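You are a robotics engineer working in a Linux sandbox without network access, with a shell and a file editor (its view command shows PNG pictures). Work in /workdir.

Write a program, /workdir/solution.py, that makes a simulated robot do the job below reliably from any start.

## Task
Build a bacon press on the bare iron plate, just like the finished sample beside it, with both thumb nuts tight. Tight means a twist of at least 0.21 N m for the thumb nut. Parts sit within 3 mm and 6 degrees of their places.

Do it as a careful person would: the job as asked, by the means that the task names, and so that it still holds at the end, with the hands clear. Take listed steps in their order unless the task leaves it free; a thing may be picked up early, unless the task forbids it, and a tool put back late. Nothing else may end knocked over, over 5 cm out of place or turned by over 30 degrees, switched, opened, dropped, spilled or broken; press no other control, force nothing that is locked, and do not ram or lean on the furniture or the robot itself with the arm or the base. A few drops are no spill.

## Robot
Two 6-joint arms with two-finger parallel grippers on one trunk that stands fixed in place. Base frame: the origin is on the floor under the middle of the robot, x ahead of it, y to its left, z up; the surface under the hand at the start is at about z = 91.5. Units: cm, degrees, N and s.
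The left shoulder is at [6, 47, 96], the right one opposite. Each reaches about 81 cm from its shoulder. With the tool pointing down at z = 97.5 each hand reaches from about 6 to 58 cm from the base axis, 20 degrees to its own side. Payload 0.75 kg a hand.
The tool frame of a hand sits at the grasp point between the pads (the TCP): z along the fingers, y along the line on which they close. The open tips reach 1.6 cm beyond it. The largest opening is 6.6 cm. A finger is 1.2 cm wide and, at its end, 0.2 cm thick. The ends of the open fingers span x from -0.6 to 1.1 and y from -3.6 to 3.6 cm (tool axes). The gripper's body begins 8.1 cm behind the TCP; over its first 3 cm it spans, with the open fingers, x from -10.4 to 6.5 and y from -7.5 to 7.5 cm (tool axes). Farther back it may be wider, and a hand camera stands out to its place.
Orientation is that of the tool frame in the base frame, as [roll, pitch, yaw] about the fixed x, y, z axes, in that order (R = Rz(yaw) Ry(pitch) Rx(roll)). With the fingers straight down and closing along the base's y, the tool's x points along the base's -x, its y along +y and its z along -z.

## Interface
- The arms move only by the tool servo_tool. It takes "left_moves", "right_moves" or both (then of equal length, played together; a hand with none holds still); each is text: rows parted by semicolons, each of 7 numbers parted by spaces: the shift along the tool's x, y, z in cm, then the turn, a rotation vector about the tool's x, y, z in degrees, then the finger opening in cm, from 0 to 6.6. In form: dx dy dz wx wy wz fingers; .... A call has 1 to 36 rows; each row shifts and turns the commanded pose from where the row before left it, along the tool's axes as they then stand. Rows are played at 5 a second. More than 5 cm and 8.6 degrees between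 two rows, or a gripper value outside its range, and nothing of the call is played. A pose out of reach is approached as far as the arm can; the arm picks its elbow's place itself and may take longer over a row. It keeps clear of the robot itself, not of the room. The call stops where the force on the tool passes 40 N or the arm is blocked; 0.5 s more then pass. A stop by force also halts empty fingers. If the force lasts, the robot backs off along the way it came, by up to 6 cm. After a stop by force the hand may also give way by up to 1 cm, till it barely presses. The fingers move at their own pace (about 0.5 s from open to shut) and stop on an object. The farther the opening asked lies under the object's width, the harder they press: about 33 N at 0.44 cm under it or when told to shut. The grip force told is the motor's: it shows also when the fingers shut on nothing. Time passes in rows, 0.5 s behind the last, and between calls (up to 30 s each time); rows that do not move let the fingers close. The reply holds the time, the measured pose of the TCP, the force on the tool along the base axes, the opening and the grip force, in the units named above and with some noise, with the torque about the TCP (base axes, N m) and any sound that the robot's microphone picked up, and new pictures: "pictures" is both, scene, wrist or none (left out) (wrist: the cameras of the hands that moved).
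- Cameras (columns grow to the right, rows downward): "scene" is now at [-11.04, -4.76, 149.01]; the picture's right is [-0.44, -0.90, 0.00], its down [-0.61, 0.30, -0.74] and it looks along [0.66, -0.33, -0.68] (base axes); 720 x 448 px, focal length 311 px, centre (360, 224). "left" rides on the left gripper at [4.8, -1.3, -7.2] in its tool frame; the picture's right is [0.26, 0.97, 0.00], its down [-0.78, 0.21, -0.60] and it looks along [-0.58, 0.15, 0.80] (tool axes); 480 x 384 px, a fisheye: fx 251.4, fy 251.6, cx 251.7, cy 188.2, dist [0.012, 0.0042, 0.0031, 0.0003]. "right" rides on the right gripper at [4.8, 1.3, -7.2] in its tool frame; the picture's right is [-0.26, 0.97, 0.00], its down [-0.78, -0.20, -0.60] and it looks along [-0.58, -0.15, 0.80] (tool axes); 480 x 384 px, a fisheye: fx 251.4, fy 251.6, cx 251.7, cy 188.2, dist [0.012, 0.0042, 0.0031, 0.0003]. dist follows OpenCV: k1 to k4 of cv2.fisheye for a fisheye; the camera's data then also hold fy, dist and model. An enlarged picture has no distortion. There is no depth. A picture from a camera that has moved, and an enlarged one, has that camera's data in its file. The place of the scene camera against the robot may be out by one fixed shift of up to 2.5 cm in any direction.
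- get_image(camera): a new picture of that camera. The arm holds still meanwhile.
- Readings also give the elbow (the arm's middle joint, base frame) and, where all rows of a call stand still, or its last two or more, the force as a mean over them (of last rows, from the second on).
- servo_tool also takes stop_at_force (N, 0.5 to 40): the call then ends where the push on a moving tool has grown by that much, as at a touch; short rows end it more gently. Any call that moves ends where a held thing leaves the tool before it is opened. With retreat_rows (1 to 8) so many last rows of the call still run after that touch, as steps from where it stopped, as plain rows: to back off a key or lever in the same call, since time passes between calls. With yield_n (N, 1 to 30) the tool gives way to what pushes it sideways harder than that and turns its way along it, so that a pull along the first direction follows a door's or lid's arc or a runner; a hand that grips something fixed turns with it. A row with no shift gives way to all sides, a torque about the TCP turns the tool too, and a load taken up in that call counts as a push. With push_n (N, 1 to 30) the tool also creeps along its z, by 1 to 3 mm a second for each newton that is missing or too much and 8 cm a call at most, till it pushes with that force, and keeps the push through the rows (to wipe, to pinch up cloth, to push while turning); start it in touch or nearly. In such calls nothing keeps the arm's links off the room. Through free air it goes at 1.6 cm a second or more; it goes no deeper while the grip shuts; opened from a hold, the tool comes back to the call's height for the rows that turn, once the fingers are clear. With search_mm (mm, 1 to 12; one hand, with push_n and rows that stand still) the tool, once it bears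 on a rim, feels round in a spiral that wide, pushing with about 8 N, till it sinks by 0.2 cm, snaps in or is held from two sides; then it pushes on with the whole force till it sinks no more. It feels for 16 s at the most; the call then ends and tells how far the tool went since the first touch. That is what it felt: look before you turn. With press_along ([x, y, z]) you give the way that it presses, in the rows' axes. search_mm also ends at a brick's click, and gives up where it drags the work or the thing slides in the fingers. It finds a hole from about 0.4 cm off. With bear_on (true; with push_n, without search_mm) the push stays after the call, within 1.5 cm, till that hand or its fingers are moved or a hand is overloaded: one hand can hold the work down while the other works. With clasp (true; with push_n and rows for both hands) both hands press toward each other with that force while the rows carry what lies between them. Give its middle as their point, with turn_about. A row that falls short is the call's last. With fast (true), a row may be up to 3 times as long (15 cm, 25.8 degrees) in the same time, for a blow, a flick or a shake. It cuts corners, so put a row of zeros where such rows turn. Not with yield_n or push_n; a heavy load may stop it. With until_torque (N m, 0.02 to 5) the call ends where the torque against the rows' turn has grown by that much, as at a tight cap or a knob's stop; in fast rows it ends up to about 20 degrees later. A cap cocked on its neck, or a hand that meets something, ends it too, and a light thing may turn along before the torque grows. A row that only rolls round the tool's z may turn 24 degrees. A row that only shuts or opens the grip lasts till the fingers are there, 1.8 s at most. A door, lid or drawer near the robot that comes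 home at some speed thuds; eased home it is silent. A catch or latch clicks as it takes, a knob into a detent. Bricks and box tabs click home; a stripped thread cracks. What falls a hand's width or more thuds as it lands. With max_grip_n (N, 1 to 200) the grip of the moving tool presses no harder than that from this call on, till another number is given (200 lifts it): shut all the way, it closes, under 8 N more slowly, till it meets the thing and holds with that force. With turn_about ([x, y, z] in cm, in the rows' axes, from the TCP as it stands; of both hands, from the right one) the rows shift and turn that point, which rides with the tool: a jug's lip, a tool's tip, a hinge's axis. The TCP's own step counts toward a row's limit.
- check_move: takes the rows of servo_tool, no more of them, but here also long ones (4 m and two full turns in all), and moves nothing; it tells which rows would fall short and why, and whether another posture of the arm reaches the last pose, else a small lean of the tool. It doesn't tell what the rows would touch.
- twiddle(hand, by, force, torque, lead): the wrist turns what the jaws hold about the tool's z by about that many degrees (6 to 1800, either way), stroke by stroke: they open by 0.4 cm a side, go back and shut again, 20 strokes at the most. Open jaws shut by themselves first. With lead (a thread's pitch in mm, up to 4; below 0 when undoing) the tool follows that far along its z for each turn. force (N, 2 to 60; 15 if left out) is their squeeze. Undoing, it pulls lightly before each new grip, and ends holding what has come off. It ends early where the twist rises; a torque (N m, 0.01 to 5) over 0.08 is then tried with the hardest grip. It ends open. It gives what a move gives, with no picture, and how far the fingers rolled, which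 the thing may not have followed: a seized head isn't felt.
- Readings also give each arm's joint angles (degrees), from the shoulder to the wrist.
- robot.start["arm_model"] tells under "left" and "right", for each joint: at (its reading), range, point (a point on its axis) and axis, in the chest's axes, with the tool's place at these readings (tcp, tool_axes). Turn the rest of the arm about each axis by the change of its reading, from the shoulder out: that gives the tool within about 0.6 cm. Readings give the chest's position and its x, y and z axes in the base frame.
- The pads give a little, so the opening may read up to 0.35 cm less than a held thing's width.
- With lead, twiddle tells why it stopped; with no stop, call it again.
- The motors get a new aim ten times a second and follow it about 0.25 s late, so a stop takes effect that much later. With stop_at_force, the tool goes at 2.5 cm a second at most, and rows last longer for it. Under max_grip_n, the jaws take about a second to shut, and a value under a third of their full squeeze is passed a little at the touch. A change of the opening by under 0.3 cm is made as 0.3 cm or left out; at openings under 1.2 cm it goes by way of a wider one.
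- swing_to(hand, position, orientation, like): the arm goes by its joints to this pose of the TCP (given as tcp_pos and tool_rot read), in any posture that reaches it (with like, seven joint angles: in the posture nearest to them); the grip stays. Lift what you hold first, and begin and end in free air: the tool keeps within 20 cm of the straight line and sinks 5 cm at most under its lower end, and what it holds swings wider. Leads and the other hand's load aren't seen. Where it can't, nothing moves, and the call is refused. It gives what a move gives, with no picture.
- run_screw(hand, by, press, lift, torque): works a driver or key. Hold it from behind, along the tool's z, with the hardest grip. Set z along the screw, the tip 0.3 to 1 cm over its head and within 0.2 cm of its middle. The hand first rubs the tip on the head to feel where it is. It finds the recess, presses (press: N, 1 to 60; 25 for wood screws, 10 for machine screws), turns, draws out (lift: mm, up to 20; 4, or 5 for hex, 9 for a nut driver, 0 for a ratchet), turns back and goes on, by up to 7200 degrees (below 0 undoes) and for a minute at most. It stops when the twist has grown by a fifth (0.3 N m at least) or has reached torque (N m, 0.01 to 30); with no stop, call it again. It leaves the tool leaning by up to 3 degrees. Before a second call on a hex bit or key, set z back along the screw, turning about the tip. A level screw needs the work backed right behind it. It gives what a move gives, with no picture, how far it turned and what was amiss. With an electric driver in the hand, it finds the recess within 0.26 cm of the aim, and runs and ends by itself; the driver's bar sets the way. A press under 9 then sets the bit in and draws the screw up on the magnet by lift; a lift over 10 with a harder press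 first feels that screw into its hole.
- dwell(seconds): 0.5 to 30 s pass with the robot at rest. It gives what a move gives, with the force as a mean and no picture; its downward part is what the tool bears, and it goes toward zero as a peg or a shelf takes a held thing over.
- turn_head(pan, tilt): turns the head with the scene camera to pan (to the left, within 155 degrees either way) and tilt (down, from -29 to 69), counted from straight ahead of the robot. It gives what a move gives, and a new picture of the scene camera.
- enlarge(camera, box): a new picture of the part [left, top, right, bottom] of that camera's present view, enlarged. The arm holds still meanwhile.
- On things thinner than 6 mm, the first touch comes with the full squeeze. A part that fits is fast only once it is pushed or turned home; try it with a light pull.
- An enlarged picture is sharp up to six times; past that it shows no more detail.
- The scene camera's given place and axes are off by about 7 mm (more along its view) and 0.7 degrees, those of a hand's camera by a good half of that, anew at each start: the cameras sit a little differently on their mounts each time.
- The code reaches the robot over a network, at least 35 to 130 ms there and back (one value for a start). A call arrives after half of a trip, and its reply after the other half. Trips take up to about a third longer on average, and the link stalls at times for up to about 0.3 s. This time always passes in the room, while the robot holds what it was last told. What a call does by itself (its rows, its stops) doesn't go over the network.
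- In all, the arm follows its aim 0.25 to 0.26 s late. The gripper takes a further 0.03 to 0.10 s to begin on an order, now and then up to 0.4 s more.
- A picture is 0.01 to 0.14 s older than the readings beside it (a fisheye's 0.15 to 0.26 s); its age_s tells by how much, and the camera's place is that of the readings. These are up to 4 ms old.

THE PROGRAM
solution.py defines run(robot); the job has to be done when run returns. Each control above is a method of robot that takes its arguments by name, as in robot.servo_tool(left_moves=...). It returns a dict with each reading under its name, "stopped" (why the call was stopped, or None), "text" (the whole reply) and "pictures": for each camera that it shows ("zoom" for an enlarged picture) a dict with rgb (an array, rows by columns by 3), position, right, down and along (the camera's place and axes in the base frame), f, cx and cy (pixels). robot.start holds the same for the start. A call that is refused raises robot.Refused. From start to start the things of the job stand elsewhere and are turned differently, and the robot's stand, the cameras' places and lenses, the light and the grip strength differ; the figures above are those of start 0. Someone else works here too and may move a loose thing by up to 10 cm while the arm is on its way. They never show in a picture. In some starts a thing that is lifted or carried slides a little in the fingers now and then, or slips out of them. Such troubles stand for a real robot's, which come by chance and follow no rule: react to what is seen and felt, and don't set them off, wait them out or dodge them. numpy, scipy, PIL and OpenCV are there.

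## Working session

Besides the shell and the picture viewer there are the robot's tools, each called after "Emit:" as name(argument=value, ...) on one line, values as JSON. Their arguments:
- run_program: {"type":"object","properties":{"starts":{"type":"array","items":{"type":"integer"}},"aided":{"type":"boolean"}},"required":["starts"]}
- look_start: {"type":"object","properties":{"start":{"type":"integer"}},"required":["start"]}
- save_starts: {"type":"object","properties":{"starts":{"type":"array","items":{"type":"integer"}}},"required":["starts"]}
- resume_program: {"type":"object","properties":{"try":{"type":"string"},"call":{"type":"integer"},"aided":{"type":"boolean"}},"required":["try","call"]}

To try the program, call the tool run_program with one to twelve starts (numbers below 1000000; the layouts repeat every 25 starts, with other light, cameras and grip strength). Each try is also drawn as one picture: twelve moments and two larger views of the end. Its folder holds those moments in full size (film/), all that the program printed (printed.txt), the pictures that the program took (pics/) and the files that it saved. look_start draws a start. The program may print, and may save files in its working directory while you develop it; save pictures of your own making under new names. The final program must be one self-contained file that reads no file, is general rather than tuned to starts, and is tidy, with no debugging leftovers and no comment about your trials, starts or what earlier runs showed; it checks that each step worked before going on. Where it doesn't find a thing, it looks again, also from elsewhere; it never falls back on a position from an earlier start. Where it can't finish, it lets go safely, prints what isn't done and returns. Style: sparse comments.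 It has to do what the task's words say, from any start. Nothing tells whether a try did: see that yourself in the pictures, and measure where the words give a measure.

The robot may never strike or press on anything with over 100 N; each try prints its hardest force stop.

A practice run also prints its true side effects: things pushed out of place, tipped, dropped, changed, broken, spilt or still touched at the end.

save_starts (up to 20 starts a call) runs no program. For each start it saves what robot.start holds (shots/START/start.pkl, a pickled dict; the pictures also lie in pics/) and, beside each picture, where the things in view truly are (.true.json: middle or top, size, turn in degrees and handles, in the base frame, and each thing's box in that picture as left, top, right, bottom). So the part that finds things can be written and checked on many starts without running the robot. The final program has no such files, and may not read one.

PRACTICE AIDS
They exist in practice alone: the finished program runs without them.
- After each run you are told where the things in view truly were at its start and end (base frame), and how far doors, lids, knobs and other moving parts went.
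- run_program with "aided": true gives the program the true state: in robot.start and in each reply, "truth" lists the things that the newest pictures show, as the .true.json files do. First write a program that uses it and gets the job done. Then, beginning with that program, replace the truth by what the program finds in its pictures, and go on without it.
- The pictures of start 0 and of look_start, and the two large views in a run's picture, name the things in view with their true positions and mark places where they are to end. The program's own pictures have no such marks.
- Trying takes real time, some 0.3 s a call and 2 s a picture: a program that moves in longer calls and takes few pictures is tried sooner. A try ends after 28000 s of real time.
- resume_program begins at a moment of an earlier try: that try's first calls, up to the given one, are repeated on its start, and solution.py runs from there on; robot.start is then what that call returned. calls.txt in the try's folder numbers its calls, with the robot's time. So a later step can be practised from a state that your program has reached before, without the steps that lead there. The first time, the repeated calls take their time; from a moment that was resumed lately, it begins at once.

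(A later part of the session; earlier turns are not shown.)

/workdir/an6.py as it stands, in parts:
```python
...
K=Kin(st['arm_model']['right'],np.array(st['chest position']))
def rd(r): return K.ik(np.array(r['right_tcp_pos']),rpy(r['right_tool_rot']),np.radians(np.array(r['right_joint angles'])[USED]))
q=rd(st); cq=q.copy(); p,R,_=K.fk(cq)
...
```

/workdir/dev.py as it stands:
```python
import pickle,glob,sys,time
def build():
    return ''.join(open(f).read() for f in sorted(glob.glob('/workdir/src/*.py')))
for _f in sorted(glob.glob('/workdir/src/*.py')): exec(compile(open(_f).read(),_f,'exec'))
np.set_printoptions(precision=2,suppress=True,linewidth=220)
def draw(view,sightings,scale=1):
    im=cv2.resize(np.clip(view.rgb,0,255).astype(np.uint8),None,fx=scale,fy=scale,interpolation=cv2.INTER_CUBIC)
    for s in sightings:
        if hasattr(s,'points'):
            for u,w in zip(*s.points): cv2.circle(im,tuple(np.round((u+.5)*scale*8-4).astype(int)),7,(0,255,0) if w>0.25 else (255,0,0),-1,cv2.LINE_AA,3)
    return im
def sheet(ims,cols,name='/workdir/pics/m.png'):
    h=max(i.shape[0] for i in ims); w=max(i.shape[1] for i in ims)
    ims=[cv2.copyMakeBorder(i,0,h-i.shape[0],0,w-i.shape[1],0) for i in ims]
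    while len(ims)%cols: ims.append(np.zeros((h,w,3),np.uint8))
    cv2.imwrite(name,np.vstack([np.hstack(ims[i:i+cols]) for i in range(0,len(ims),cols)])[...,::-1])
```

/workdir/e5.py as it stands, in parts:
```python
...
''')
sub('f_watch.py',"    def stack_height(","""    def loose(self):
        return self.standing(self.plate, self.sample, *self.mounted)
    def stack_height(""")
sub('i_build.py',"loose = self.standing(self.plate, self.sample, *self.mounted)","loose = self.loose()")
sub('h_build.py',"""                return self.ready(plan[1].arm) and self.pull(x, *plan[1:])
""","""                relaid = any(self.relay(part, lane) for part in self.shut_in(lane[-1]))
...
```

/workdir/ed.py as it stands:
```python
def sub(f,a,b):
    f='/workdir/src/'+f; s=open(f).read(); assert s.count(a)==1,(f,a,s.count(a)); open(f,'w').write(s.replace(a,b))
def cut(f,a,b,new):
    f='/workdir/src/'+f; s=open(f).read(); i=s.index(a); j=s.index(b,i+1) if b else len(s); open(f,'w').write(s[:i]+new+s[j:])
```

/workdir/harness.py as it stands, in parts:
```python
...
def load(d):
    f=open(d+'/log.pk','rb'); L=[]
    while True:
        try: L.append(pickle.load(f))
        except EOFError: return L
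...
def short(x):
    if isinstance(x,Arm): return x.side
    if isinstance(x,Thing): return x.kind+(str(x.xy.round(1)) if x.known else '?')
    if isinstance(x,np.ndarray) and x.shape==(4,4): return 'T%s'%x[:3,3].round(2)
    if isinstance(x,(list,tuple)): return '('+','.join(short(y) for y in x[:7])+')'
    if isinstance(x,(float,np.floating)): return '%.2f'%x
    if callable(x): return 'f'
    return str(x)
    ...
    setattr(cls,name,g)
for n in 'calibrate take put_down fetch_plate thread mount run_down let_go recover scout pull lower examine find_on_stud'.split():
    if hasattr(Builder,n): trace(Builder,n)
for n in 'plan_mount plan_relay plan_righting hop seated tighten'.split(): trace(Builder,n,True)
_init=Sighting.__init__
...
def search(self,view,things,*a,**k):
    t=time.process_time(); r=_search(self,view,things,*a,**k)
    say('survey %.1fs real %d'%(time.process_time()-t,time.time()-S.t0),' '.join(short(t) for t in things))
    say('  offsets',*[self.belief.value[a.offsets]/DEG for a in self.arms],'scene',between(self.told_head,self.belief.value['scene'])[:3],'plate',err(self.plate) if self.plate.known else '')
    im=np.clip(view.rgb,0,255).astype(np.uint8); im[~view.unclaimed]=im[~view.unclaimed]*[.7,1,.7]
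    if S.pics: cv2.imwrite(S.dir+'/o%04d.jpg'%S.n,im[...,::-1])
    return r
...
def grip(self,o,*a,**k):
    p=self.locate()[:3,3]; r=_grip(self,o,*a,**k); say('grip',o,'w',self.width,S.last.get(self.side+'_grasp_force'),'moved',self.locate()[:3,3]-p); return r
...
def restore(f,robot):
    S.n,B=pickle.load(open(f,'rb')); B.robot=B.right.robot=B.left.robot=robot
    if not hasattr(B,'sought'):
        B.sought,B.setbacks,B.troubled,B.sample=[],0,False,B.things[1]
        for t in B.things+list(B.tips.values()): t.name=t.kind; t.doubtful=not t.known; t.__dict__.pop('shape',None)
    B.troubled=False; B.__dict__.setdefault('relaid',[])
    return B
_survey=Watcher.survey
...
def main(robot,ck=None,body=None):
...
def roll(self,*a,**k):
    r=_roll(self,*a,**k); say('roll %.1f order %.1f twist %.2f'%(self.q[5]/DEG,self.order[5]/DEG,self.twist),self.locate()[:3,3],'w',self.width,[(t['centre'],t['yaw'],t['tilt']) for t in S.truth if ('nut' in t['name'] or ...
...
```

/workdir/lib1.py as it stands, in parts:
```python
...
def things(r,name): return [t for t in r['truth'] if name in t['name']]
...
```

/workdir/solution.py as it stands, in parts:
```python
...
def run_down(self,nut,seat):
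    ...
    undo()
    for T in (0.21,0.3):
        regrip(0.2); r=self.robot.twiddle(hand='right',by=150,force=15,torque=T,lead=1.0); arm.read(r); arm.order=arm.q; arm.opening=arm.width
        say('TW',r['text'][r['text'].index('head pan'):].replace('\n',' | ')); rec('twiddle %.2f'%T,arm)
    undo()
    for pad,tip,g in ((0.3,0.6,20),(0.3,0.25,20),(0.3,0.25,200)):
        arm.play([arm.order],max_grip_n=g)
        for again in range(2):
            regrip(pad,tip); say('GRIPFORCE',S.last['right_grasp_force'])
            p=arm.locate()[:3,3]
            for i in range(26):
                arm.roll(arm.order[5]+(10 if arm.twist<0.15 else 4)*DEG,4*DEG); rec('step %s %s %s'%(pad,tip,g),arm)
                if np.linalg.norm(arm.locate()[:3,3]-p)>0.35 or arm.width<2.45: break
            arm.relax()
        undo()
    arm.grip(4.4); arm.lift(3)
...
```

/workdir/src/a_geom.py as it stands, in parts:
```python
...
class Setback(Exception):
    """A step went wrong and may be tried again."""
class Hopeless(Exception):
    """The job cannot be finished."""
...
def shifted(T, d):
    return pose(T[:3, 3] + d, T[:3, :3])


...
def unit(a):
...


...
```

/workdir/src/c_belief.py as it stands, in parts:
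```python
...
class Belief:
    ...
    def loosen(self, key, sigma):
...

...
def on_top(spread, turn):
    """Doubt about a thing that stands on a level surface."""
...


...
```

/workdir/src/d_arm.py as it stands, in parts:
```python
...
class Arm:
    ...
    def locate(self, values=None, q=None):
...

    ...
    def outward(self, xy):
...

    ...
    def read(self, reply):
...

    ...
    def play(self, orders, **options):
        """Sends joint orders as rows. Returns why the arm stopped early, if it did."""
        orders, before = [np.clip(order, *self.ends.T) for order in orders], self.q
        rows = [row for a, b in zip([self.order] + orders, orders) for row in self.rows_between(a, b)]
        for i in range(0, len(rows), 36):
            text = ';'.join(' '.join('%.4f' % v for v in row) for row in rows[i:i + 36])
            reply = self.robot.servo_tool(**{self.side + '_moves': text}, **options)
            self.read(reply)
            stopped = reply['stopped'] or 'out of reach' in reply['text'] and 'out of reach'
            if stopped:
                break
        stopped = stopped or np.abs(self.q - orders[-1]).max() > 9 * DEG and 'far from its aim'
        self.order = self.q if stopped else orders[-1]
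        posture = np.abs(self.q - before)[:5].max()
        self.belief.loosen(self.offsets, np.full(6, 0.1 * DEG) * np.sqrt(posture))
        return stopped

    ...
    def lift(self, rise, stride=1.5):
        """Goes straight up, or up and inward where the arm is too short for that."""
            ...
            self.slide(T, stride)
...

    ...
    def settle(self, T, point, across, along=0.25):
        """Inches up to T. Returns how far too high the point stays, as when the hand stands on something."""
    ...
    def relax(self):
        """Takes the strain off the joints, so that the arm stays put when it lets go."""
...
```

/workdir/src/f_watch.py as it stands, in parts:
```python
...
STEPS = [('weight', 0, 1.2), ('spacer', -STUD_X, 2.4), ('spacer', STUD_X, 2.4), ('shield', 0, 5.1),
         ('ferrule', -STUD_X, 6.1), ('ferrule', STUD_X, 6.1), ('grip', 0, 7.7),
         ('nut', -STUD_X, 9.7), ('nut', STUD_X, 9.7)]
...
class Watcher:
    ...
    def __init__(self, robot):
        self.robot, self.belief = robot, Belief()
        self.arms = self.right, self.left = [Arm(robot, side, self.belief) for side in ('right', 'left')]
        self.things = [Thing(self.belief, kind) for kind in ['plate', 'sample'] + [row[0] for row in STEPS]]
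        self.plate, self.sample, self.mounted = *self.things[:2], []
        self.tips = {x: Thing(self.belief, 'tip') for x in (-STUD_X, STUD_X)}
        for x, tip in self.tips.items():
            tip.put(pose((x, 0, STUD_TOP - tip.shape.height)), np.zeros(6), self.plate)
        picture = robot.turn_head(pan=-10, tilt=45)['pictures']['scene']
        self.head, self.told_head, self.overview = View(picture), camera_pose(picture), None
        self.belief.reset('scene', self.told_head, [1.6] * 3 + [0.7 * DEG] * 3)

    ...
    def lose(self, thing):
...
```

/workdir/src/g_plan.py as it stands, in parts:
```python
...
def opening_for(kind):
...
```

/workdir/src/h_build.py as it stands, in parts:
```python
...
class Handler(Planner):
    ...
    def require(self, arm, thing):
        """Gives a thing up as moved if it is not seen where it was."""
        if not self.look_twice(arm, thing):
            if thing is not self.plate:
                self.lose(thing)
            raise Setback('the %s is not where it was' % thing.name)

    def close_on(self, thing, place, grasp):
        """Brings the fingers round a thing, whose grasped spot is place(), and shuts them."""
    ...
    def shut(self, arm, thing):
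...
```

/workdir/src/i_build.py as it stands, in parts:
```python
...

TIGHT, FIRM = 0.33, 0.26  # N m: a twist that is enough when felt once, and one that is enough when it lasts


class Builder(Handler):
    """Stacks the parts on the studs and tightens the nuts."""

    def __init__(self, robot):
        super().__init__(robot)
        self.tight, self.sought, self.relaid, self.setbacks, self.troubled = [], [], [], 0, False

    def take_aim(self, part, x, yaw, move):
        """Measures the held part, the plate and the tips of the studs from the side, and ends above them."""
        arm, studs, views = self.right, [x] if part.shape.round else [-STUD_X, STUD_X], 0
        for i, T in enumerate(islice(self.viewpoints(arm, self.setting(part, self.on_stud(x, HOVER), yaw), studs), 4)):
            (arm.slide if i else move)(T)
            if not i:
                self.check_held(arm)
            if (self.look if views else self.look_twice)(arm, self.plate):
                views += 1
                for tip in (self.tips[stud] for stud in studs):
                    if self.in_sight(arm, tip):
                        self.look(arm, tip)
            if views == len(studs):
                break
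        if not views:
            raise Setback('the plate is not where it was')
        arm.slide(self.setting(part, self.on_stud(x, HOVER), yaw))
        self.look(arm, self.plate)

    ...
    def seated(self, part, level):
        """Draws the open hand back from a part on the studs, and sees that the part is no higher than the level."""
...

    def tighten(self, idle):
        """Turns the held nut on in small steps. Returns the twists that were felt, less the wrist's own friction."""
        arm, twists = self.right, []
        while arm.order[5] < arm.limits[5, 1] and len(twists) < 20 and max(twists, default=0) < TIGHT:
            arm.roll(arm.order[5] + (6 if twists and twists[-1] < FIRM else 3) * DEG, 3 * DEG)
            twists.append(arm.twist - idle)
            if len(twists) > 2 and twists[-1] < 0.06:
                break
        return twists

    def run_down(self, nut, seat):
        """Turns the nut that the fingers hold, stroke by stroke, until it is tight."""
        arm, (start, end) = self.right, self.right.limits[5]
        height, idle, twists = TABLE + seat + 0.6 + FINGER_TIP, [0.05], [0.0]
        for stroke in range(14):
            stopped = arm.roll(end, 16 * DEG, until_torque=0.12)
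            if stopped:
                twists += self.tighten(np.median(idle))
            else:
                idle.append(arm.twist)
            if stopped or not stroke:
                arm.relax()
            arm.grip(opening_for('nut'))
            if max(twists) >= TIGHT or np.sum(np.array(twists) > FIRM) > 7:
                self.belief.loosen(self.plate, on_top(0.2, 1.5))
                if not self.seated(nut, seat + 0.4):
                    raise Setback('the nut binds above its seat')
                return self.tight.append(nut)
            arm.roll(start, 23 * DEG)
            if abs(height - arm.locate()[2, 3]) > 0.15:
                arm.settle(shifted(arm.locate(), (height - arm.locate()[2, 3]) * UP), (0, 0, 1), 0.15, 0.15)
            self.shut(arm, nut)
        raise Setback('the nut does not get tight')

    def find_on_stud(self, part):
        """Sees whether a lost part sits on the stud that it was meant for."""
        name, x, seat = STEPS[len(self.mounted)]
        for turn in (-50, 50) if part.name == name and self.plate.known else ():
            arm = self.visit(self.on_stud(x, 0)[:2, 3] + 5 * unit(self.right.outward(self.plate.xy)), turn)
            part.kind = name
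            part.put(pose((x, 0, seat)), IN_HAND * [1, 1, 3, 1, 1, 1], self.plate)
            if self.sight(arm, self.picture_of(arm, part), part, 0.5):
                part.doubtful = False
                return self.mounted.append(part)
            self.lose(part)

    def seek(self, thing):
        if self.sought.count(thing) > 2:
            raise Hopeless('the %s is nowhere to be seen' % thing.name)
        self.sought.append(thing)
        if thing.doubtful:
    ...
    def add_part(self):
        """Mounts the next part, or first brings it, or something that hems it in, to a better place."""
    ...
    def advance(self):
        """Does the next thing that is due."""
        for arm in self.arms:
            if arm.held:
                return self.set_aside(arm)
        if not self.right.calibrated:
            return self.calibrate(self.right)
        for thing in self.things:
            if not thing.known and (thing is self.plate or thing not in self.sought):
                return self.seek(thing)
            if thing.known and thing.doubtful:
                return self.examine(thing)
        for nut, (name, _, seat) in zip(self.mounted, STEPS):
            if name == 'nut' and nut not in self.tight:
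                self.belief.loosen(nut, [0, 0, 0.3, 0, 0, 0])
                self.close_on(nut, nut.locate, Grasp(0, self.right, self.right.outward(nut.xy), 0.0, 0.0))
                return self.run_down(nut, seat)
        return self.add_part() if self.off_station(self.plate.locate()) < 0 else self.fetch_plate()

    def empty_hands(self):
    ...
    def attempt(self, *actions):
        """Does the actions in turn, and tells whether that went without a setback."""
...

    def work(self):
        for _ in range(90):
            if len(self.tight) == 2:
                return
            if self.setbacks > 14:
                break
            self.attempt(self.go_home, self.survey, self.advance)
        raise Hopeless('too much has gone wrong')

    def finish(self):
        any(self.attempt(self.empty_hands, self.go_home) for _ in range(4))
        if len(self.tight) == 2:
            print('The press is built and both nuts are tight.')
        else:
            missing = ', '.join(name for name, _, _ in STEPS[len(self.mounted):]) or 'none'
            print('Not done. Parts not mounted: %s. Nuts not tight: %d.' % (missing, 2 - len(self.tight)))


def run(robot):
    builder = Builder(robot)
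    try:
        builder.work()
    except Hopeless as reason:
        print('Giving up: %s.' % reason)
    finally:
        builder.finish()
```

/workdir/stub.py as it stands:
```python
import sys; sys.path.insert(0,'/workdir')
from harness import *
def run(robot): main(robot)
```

```bash
cd /workdir; grep -h "REC\|TW\|GRIPFORCE\|Traceback\|Error\|PRINT" runs/026_start39/dev.txt | cut -c12-330 | awk '/step/{printf "%s=%s%s ",$7,$9,($13<2.6?"(w"$13")":"");next}{print ""; print}' | grep -v '^$'
```

```text
  REC first nut 28.0 twist -0.01 q 114.5 w 4.46 [ 44.1  -30.69 103.21]
  REC gripped nut 28.0 twist -0.03 q -31.3 w 2.73 [ 44.3  -30.48 103.48]
  REC until 0.12 nut 45.0 twist -0.15 q -8.1 w 2.68 [ 44.4  -30.58 103.52]
  REC relaxed nut 45.0 twist -0.04 q -8.2 w 2.68 [ 44.4  -30.58 103.51]
  REC gripped nut 45.0 twist 0.00 q -30.6 w 2.71 [ 44.33 -30.41 103.32]
  REC until 0.21 nut 61.0 twist -0.07 q -15.1 w 2.71 [ 44.42 -30.47 103.31]
  REC relaxed nut 61.0 twist -0.06 q -15.2 w 2.71 [ 44.42 -30.47 103.3 ]
  REC gripped nut 61.0 twist 0.03 q -30.7 w 2.75 [ 44.28 -30.46 103.5 ]
  REC until 0.28 nut 68.0 twist -0.11 q -11.3 w 2.68 [ 44.3  -30.6  103.53]
  REC relaxed nut 68.0 twist -0.10 q -11.4 w 2.68 [ 44.31 -30.6  103.53]
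  REC gripped nut 68.0 twist -0.04 q -31.6 w 2.76 [ 44.15 -30.67 103.4 ]
  REC undone nut 21.0 twist -0.10 q -90.5 w 2.68 [ 44.16 -30.54 103.38]
  REC gripped nut 21.0 twist 0.02 q -31.6 w 2.7 [ 44.43 -30.59 103.45]
  TW head pan, tilt: [-9.9, 45.1] | stops so far: 12, the hardest at 40 N | fingers rolled: 40.0 | strokes: 2 | stopped: the twist at the wrist rose to the torque asked for
  REC twiddle 0.21 nut 63.0 twist -0.05 q 11.8 w 4.21 [ 44.44 -30.8  103.34]
  REC gripped nut 63.0 twist -0.02 q -29.4 w 2.75 [ 44.48 -30.57 103.38]
  TW head pan, tilt: [-9.9, 45.1] | stops so far: 12, the hardest at 40 N | fingers rolled: 150.0 | strokes: 4
  REC twiddle 0.30 nut 67.0 twist 0.02 q 120.0 w 4.35 [ 44.46 -30.65 103.39]
  REC gripped nut 67.0 twist 0.00 q -29.7 w 2.76 [ 44.46 -30.79 103.39]
  REC undone nut 23.0 twist -0.09 q -88.9 w 2.68 [ 44.41 -30.78 103.34]
  REC gripped nut 23.0 twist 0.02 q -29.7 w 2.71 [ 44.73 -30.46 103.55]
  GRIPFORCE 16.0
32.0=0.14 42.0=0.21 45.0=0.21 49.0=0.20 53.0=0.24 57.0=0.26 60.0=0.25 63.0=0.33 66.0=0.28 
  REC gripped nut 66.0 twist 0.01 q -28.8 w 2.79 [ 44.65 -30.47 103.34]
  GRIPFORCE 15.8
66.0=0.12 66.0=0.27 66.0=0.22 66.0=0.23 67.0=0.14 67.0=0.18 67.0=0.24 67.0=0.31 68.0=0.21 
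  REC gripped nut 68.0 twist 0.00 q -29.1 w 2.79 [ 44.39 -30.78 103.41]
  REC undone nut 25.0 twist -0.10 q -88.6 w 2.71 [ 44.36 -30.8  103.41]
  REC gripped nut 25.0 twist 0.04 q -30.3 w 2.71 [ 44.64 -30.59 102.97]
  GRIPFORCE 18.8
32.0=0.12 41.0=0.14 50.0=0.23 53.0=0.21 57.0=0.27 60.0=0.27 63.0=0.30 64.0=0.23 
  REC gripped nut 64.0 twist 0.08 q -29.2 w 2.79 [ 44.61 -30.63 102.96]
  GRIPFORCE 16.3
64.0=0.10 64.0=0.25 65.0=0.23 65.0=0.16 65.0=0.15 65.0=0.14 65.0=0.28 66.0=0.27 66.0=0.22 66.0=0.18 66.0=0.17 66.0=0.12 66.0=0.28 67.0=0.28 
  REC gripped nut 67.0 twist 0.01 q -29.0 w 2.81 [ 44.48 -30.74 103.36]
  REC undone nut 66.0 twist -0.20 q -88.2 w 2.79 [ 44.33 -30.54 103.27]
  REC gripped nut 67.0 twist -0.07 q -30.6 w 2.77 [ 44.67 -30.59 103.02]
  GRIPFORCE 27.2
67.0=0.18 67.0=0.16 68.0=0.17 72.0=0.17 75.0=0.20 79.0=0.23 83.0=0.20 87.0=0.20 91.0=0.23 94.0=0.25 98.0=0.22 102.0=0.25 106.0=0.26 110.0=0.27 113.0=0.26 117.0=0.27 121.0=0.30 
  REC gripped nut 122.0 twist 0.01 q -29.0 w 2.77 [ 44.63 -30.59 103.03]
  GRIPFORCE 26.8
122.0=0.26 122.0=0.38 121.0=0.40 121.0=0.36 121.0=0.26 121.0=0.25 121.0=0.16 121.0=0.19 121.0=0.37 122.0=0.44 
  REC gripped nut 121.0 twist -0.00 q -29.4 w 2.81 [ 44.41 -30.81 103.32]
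  REC undone nut 121.0 twist -0.09 q -88.8 w 2.43 [ 44.68 -31.68 103.4 ]
```

```bash
cd /workdir; python - <<'E'
from harness import *
L=load('runs/026_start39')
def ang(tr):
    n=[t for t in tr if 'nut' in t['name'] and t['centre'][2]>101][0]; p=[t for t in tr if 'plate' in t['name']][0]
    return (p['yaw']-n['yaw'])%360
for n,name,k,r in L[-88:-22]:
    if name!='servo_tool' or (r['right_gripper_width']>4): continue
    t=r['text']; extra=t[t.index('stops so far'):].split('\n')[1:]
    print(n,ang(r['truth']),r['right_force'],r['right_ft_torque'][2],r['right_gripper_width'],r['right_grasp_force'],r['right_tcp_pos'][2],[x for x in extra if x][:1] or '')
print(set(k for x in L for k in x[3]))
E
```

```text
894 32.0 [-11.1, -3.9, -0.1] 0.12 2.71 17.8 102.82 
895 41.0 [-5.4, -2.4, 0.7] 0.13 2.71 18.0 102.8 
896 50.0 [-2.7, -0.8, 3.1] 0.22 2.71 17.9 102.8 
897 53.0 [-6.9, -2.6, 0.0] 0.2 2.71 17.7 102.79 
898 57.0 [-4.2, -2.0, 0.8] 0.26 2.71 17.8 102.79 
899 60.0 [1.2, -0.6, 5.3] 0.25 2.71 17.1 102.79 
900 63.0 [0.4, -1.4, 5.1] 0.28 2.71 17.9 102.78 
901 64.0 [-1.6, -1.4, 2.7] 0.23 2.75 16.2 102.78 
902 64.0 [-4.6, -1.2, -5.9] -0.01 2.75 15.9 102.78 
907 64.0 [16.6, 6.2, 3.3] 0.05 2.79 16.3 102.79 
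908 64.0 [16.1, 6.6, 4.9] 0.08 2.75 14.6 102.78 
909 64.0 [13.1, 3.8, 1.3] 0.24 2.76 15.6 102.81 
910 65.0 [9.5, 2.5, 0.2] 0.23 2.77 16.1 102.81 
911 65.0 [-0.5, -1.1, -3.1] 0.17 2.79 16.2 102.83 
912 65.0 [10.5, 2.3, 1.1] 0.13 2.77 16.0 102.82 
913 65.0 [1.7, -0.4, 0.1] 0.15 2.76 15.8 102.84 
914 65.0 [6.2, 0.0, 0.3] 0.28 2.73 15.3 102.85 
915 66.0 [2.5, -1.1, -0.4] 0.28 2.75 16.0 102.88 
916 66.0 [3.2, -0.5, 0.3] 0.23 2.77 16.0 102.89 
917 66.0 [11.5, 1.9, 1.7] 0.16 2.79 16.2 102.89 
918 66.0 [0.3, -2.3, 0.2] 0.19 2.79 16.5 102.91 
919 66.0 [-0.4, -1.9, -0.2] 0.14 2.77 16.2 102.93 
920 66.0 [4.2, -1.2, -0.7] 0.29 2.71 15.1 102.92 
921 67.0 [7.2, -0.2, 0.0] 0.29 2.75 14.7 102.92 
922 67.0 [4.2, 2.7, 2.4] -0.01 2.73 14.7 102.93 
928 67.0 [5.7, 3.3, 5.2] -0.01 2.81 15.5 103.18 
929 66.0 [5.6, 4.7, 6.3] -0.21 2.79 15.6 103.1 
930 66.0 [8.2, 4.3, 5.5] -0.02 2.77 15.1 103.1 
931 66.0 [0.8, 0.5, -2.7] 0.03 2.76 26.0 103.11 
937 67.0 [10.7, 3.7, 9.9] -0.1 2.77 27.2 102.83 
938 67.0 [5.7, 0.8, 4.0] 0.17 2.75 26.5 102.83 
939 67.0 [11.1, 3.2, 8.5] 0.14 2.71 26.7 102.79 
940 68.0 [9.1, 1.8, 5.3] 0.15 2.71 27.0 102.79 
941 72.0 [12.5, 3.5, 11.6] 0.14 2.7 26.5 102.78 
942 75.0 [3.5, -0.5, 0.4] 0.21 2.7 27.1 102.79 
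943 79.0 [10.8, 1.3, 7.7] 0.21 2.7 27.4 102.78 
944 83.0 [9.5, 1.1, 5.8] 0.18 2.7 26.3 102.76 
945 87.0 [7.8, 1.0, 5.0] 0.18 2.7 27.0 102.76 
946 91.0 [13.8, 2.7, 10.7] 0.21 2.7 27.6 102.75 
947 94.0 [6.4, 0.3, 5.7] 0.26 2.68 26.5 102.74 
948 98.0 [3.8, -1.0, 0.8] 0.24 2.68 27.5 102.74 
949 102.0 [14.4, 2.7, 11.5] 0.23 2.68 26.9 102.73 
950 106.0 [1.4, -2.0, 0.3] 0.28 2.68 26.5 102.75 
951 110.0 [6.8, -0.9, 4.6] 0.26 2.68 27.0 102.74 
952 113.0 [9.0, 1.0, 6.1] 0.25 2.68 27.1 102.73 
953 117.0 [1.9, -3.0, 1.1] 0.28 2.68 26.8 102.74 
954 121.0 [1.4, -3.0, 0.6] 0.3 2.68 26.8 102.76 
955 121.0 [1.4, 0.6, -1.4] 0.02 2.68 27.3 102.76 
{'left_mean force', 'pictures', 'stopped in row 20 (right hand)', 'right_joint angles', 'left_joint angles', "right joints allow a turn about the tool's z of", 'right_tool_rot', '2.37 times; it has an f, cx and cy of its own', 'stops so far', 'clock', 'chest position', 'arm_model', '2.40 times; it has an f, cx and cy of its own', '2.35 times; it has an f, cx and cy of its own', 'left_tcp_pos', 'right_ft_torque', 'left_ft_torque', 'truth', 'head pan, tilt', 'left_grasp_force', 'stopped in row 9 (right hand)', 'strokes', 'right_grasp_force', '2.22 times; it has an f, cx and cy of its own', '2.33 times; it has an f, cx and cy of its own', '2.34 times; it has an f, cx and cy of its own', 'fingers rolled', 'right_elbow', 'stopped in row 12 (right hand)', 'left_force', 'chest axes', '2.38 times; it has an f, cx and cy of its own', 'right_mean force', 'left_tool_rot', '2.56 times; it has an f, cx and cy of its own', 'left_elbow', 'text', 'right_gripper_width', 'stopped', 'stopped in row 15 (right hand)', '2.26 times; it has an f, cx and cy of its own', 'left_gripper_width', 'right_tcp_pos', 'taken', 'right_force', '2.36 times; it has an f, cx and cy of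 its own', '3.78 times; it has an f, cx and cy of its own'}
```

```bash
cd /workdir; grep -l SOUND runs/*/dev.txt | head -3; grep -h SOUND runs/02[01]*/dev.txt | cut -c12- | sed 's/^ *//' | sort | uniq -c | sort -rn | head -5; cat > e7.py <<'E'
from ed import *
cut('i_build.py','TIGHT, FIRM =','class Builder','''AMPLE, FIRM = 0.36, 0.26  # N m, as felt: a twist that is plenty, and one that is enough if the fingers then slip


''')
sub('i_build.py',"""        self.tight, self.sought, self.relaid, self.setbacks, self.troubled = [], [], [], 0, False
""","""        self.sought, self.relaid, self.setbacks, self.troubled = [], [], 0, False
        self.idle_twists, self.tightenings = [0.04], 0

    @property
    def done(self):
        \"\"\"Tightening one nut can ease the other, so each is tightened twice, in turn.\"\"\"
        return self.tightenings == 4
""")
cut('i_build.py','    def tighten(','    def find_on_stud(','''    def run_down(self, nut, seat):
        """Turns the nut that the fingers hold, stroke by stroke, until it bears on the grip."""
        arm, (start, end) = self.right, self.right.limits[5]
        height = TABLE + seat + 0.6 + FINGER_TIP
        for stroke in range(14):
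            stopped = arm.roll(end, 16 * DEG, until_torque=0.12)
            if not stopped:
                self.idle_twists.append(arm.twist)
            if stopped or not stroke:
                arm.relax()
            arm.grip(opening_for('nut'))
            if stopped:
                self.belief.loosen(self.plate, on_top(0.2, 1.5))
                if not self.seated(nut, seat + 0.4):
                    raise Setback('the nut binds above its seat')
                return self.fixed.append(nut)
            arm.roll(start, 23 * DEG)
            if abs(height - arm.locate()[2, 3]) > 0.15:
                arm.settle(shifted(arm.locate(), (height - arm.locate()[2, 3]) * UP), (0, 0, 1), 0.15, 0.15)
            self.shut(arm, nut)
        raise Setback('the nut does not go down')

    def close_on_nut(self, nut, offset=0.0):
        yaw = self.right.outward(nut.xy)
        self.belief.loosen(nut, [0, 0, 0.1 if nut in self.fixed else 0.3, 0, 0, 0])
        self.close_on(nut, lambda: shifted(nut.locate(), np.r_[offset * unit(yaw), 0]), Grasp(0, self.right, yaw, 0.0, 0.0))

    def wrench(self):
        """Turns the held nut on in small steps while the pads stay on it. Returns the twists that were felt."""
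        arm, origin, twists = self.right, self.right.locate(), [0.0]
        while len(twists) < 15 and twists[-1] < AMPLE:
            arm.roll(arm.order[5] + 4 * DEG, 4 * DEG)
            if not arm.width > 2.4:
                break
            twists.append(arm.twist - np.median(self.idle_twists))
            if np.linalg.norm((arm.locate() - origin)[:3, 3]) > 0.35:
                break
        arm.relax()
        return np.array(twists)

    def tighten(self, nut):
        """Grips a nut in the middle of the pads and turns it, again and again, until it resists firmly."""
        for _ in range(5):
            self.close_on_nut(nut, 0.2)
            twists = self.wrench()
            self.right.grip(opening_for('nut'))
            self.right.lift(4.0)
            self.belief.loosen(self.plate, on_top(0.2, 1.5))
            peaks = np.maximum.accumulate(twists)
            if peaks[-1] >= AMPLE or np.any((peaks >= FIRM) & (twists < peaks - 0.08)):
                self.tightenings += 1
                return
            if peaks[-1] < 0.08 and len(twists) > 6:
                return self.fixed.remove(nut)
        self.mounted[-2:] = self.mounted[:-3:-1]
        raise Setback('the nut does not get tight')

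''')
cut('i_build.py',"        for nut, (name, _, seat) in zip(self.mounted, STEPS):","        return self.add_part() if",'''        for nut, (name, _, seat) in zip(self.mounted, STEPS):
            if name == 'nut' and nut not in self.fixed:
                self.close_on_nut(nut)
                return self.run_down(nut, seat)
        if len(self.mounted) == len(STEPS):
            return self.tighten(self.mounted[self.tightenings % 2 - 2])
''')
cut('i_build.py',"    def work(self):","def run(robot)",'''    def work(self):
        for _ in range(120):
            if self.done:
                return
            if self.setbacks > 24:
                break
            self.attempt(self.go_home, self.survey, self.advance)
        raise Hopeless('too much has gone wrong')

    def finish(self):
        any(self.attempt(self.empty_hands, self.go_home) for _ in range(4))
        missing = ', '.join(name for name, _, _ in STEPS[len(self.mounted):])
        if self.done:
            print('The press is built and both nuts are tight.')
        else:
            print('Not done: %sthe nuts are not known to be tight.' % (missing and 'not mounted are %s, and ' % missing))


''')
sub('h_build.py',"if thing is not self.plate:\n                self.lose(thing)","if thing not in self.fixed:\n                self.lose(thing)")
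sub('f_watch.py',"""        self.plate, self.sample, self.mounted = *self.things[:2], []
""","""        self.plate, self.sample = self.things[:2]
        self.mounted, self.fixed = [], [self.plate]
""")
E
python e7.py
```

```text
runs/016_start16/dev.txt
runs/018_start30/dev.txt
runs/019_start29/dev.txt
```

```bash
cd /workdir; grep -h SOUND runs/*/dev.txt | cut -c12- | sed 's/^ *//' | sort | uniq -c | sort -rn | head -5; cat > e7.py <<'E'
from ed import *
cut('i_build.py',"        self.idle_twists, self.tightenings = [0.04], 0","    def take_aim","""        self.idle_twists = [0.04]
        self.due = [-2, -1, -2, -1]  # tightening one nut can ease the other, so each gets a second turn

""")
sub('i_build.py',"""                self.tightenings += 1
                return
""","""                return self.due.pop()
""")
sub('i_build.py',"        self.mounted[-2:] = self.mounted[:-3:-1]\n","")
sub('i_build.py',"""            return self.tighten(self.mounted[self.tightenings % 2 - 2])
""","""            self.due.append(self.due.pop(0))
            return self.tighten(self.mounted[self.due[-1]])
""")
sub('i_build.py',"""            if self.done:
                return
""","""            if not self.due:
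                return
""")
cut('i_build.py',"        missing = ', '.join","def run(robot)","""        undone = ['mounting a ' + name for name, _, _ in STEPS[len(self.mounted):]] + ['tightening the nuts']
        print('Not done: %s.' % ', '.join(undone) if self.due else 'The press is built and both nuts are tight.')


""")
E
python e7.py
python - <<'E'
s=open('/workdir/harness.py').read()
s=s.replace("hop seated tighten'","hop seated wrench'").replace("examine find_on_stud'","examine find_on_stud tighten'")
s=s.replace("B.troubled=False; B.__dict__.setdefault('relaid',[])","""B.troubled=False; B.__dict__.setdefault('relaid',[])
    if not hasattr(B,'due'): B.due,B.idle_twists,B.fixed=[-2,-1,-2,-1],[0.04],[B.plate]+list(B.tight)""")
s=s.replace("    if isinstance(x,(list,tuple)): return","    if isinstance(x,np.ndarray) and x.ndim==1 and len(x)>6: return str(x.round(2))\n    if isinstance(x,(list,tuple)): return")
open('/workdir/harness.py','w').write(s)
E
cat > t22.py <<'E'
import sys,re,numpy as np
# tightening: nut angle past the run-down stop = raw twist
for d in sys.argv[1:]:
    print('==',d); ref={}; out=''; on=False
    for l in open(d+'/dev.txt'):
        if ' tighten ' in l: out+='\n T:'; on=True
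        if 'run_down' in l: on=False
        if on and ' grip 0.0' in l: out+=' |%sN'%l.split()[6]
        if 'PRINT' in l and ref: out+=' ['+l.split('PRINT')[1].strip()[:50]+']'
        m=re.search(r'roll (\S+) order (\S+) twist (\S+) \[(.*?)\] w (\S+) (.*)',l)
        if m and float(m[5])<4:
            t=eval(m[6]); p=np.array(m[4].split(),float); nuts=[x for x in t if x[0][2]>101]
            if not nuts: continue
            n=min(nuts,key=lambda x:np.linalg.norm(np.array(x[0][:2])-p[:2])); a=t[0][1]-n[1]
            key=bool((np.array(n[0][:2])-t[0][0][:2])@[np.cos(np.radians(t[0][1])),np.sin(np.radians(t[0][1]))]>0)
            if not on: ref[key]=a
            else: out+=' %d=%s'%((a-ref.get(key,0)+90)%360-90,m[3].replace('0.','.'))+('(w%s)'%m[5] if float(m[5])<2.6 else '')
    print(out)
E
cat > solution.py <<'E'
import sys; sys.path.insert(0,'/workdir')
from harness import *
def body(B):
    f=Builder.tighten
    def t(self,nut):
        self.right.play([self.right.order],max_grip_n=22); return f(self,nut)
    Builder.tighten=t
    B.work(); B.finish()
def run(robot): main(robot,ck='/workdir/runs/021_start39/ck0730.pk',body=body)
E
```

```text
      4 SOUND heard thud
      1 SOUND heard thud, thud, thud, thud
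```

Emit:
resume_program(try="021_start39", call=730, aided=true)

```text
start 39: the program ran to its end; ended at 1242 s after 219 calls; force stops 0; side effects: none; picture: runs/027_start39/film.png
truly, at the start (base frame, cm): bacon press plate middle [45.1, -6.9, 96.9], turned -90.0 degrees; press weight middle [42.6, 12.9, 92.1], turned -84.0 degrees; copper heat shield middle [33.5, 16.0, 92.0], turned -86.0 degrees; walnut grip middle [49.3, -24.4, 92.5], turned -74.0 degrees; steel spacer middle [38.9, -18.9, 93.2], turned -168.0 degrees; brass ferrule middle [33.7, -27.8, 92.3], turned 61.0 degrees; steel spacer middle [32.7, 4.5, 93.2], turned -82.0 degrees; brass ferrule middle [59.9, -19.0, 92.3], turned -173.0 degrees; thumb nut middle [36.5, -6.4, 92.2], turned -102.0 degrees; thumb nut middle [33.5, -15.4, 92.2], turned -95.0 degrees
truly, at the end (base frame, cm): bacon press plate middle [42.7, -26.0, 96.9], turned -91.0 degrees; press weight middle [42.8, -26.0, 93.3], turned -91.0 degrees; copper heat shield middle [42.8, -25.9, 97.0], turned -91.0 degrees; walnut grip middle [42.8, -25.9, 100.1], turned -91.0 degrees; steel spacer middle [42.6, -30.6, 95.6], turned -112.0 degrees; brass ferrule middle [42.6, -30.6, 98.3], turned -54.0 degrees; steel spacer middle [42.8, -21.3, 95.6], turned -111.0 degrees; brass ferrule middle [42.8, -21.3, 98.3], turned -168.0 degrees; thumb nut middle [42.6, -30.7, 101.8], turned -168.0 degrees; thumb nut middle [42.8, -21.3, 101.8], turned -161.0 degrees
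The press is built and both nuts are tight.
```

```bash
cd /workdir; python t22.py runs/027_start39; grep -h "seated\|Traceback\|Error" runs/027_start39/dev.txt
```

```text
== runs/027_start39

 T: |21.5N 3=.23 7=.28 10=.27 14=.33 17=.33 20=.35 23=.43
 T: |20.3N 0=.14 0=.06 0=.23 4=.29 7=.34 10=.35 13=.36 15=.44
 T: |20.8N 23=.33 24=.26 24=.19 24=.18 24=.11 24=.18 24=.33 24=.34 25=.29 25=.24 25=.23 25=.17 25=.05 25=.27
 T: |21.5N 17=.43 [The press is built and both nuts are tight.]
 790 1023.7   seated nut[ 44.1 -30.5] -> True 0.3s
 852 1136.8   seated nut[ 44.1 -21.2] -> True 0.2s
```

```bash
cd /workdir; cp stub.py solution.py; df -h /workdir | tail -1; du -sh runs
```

```text
/dev/vda        252G   13G   69G  16% /
12G	runs
```

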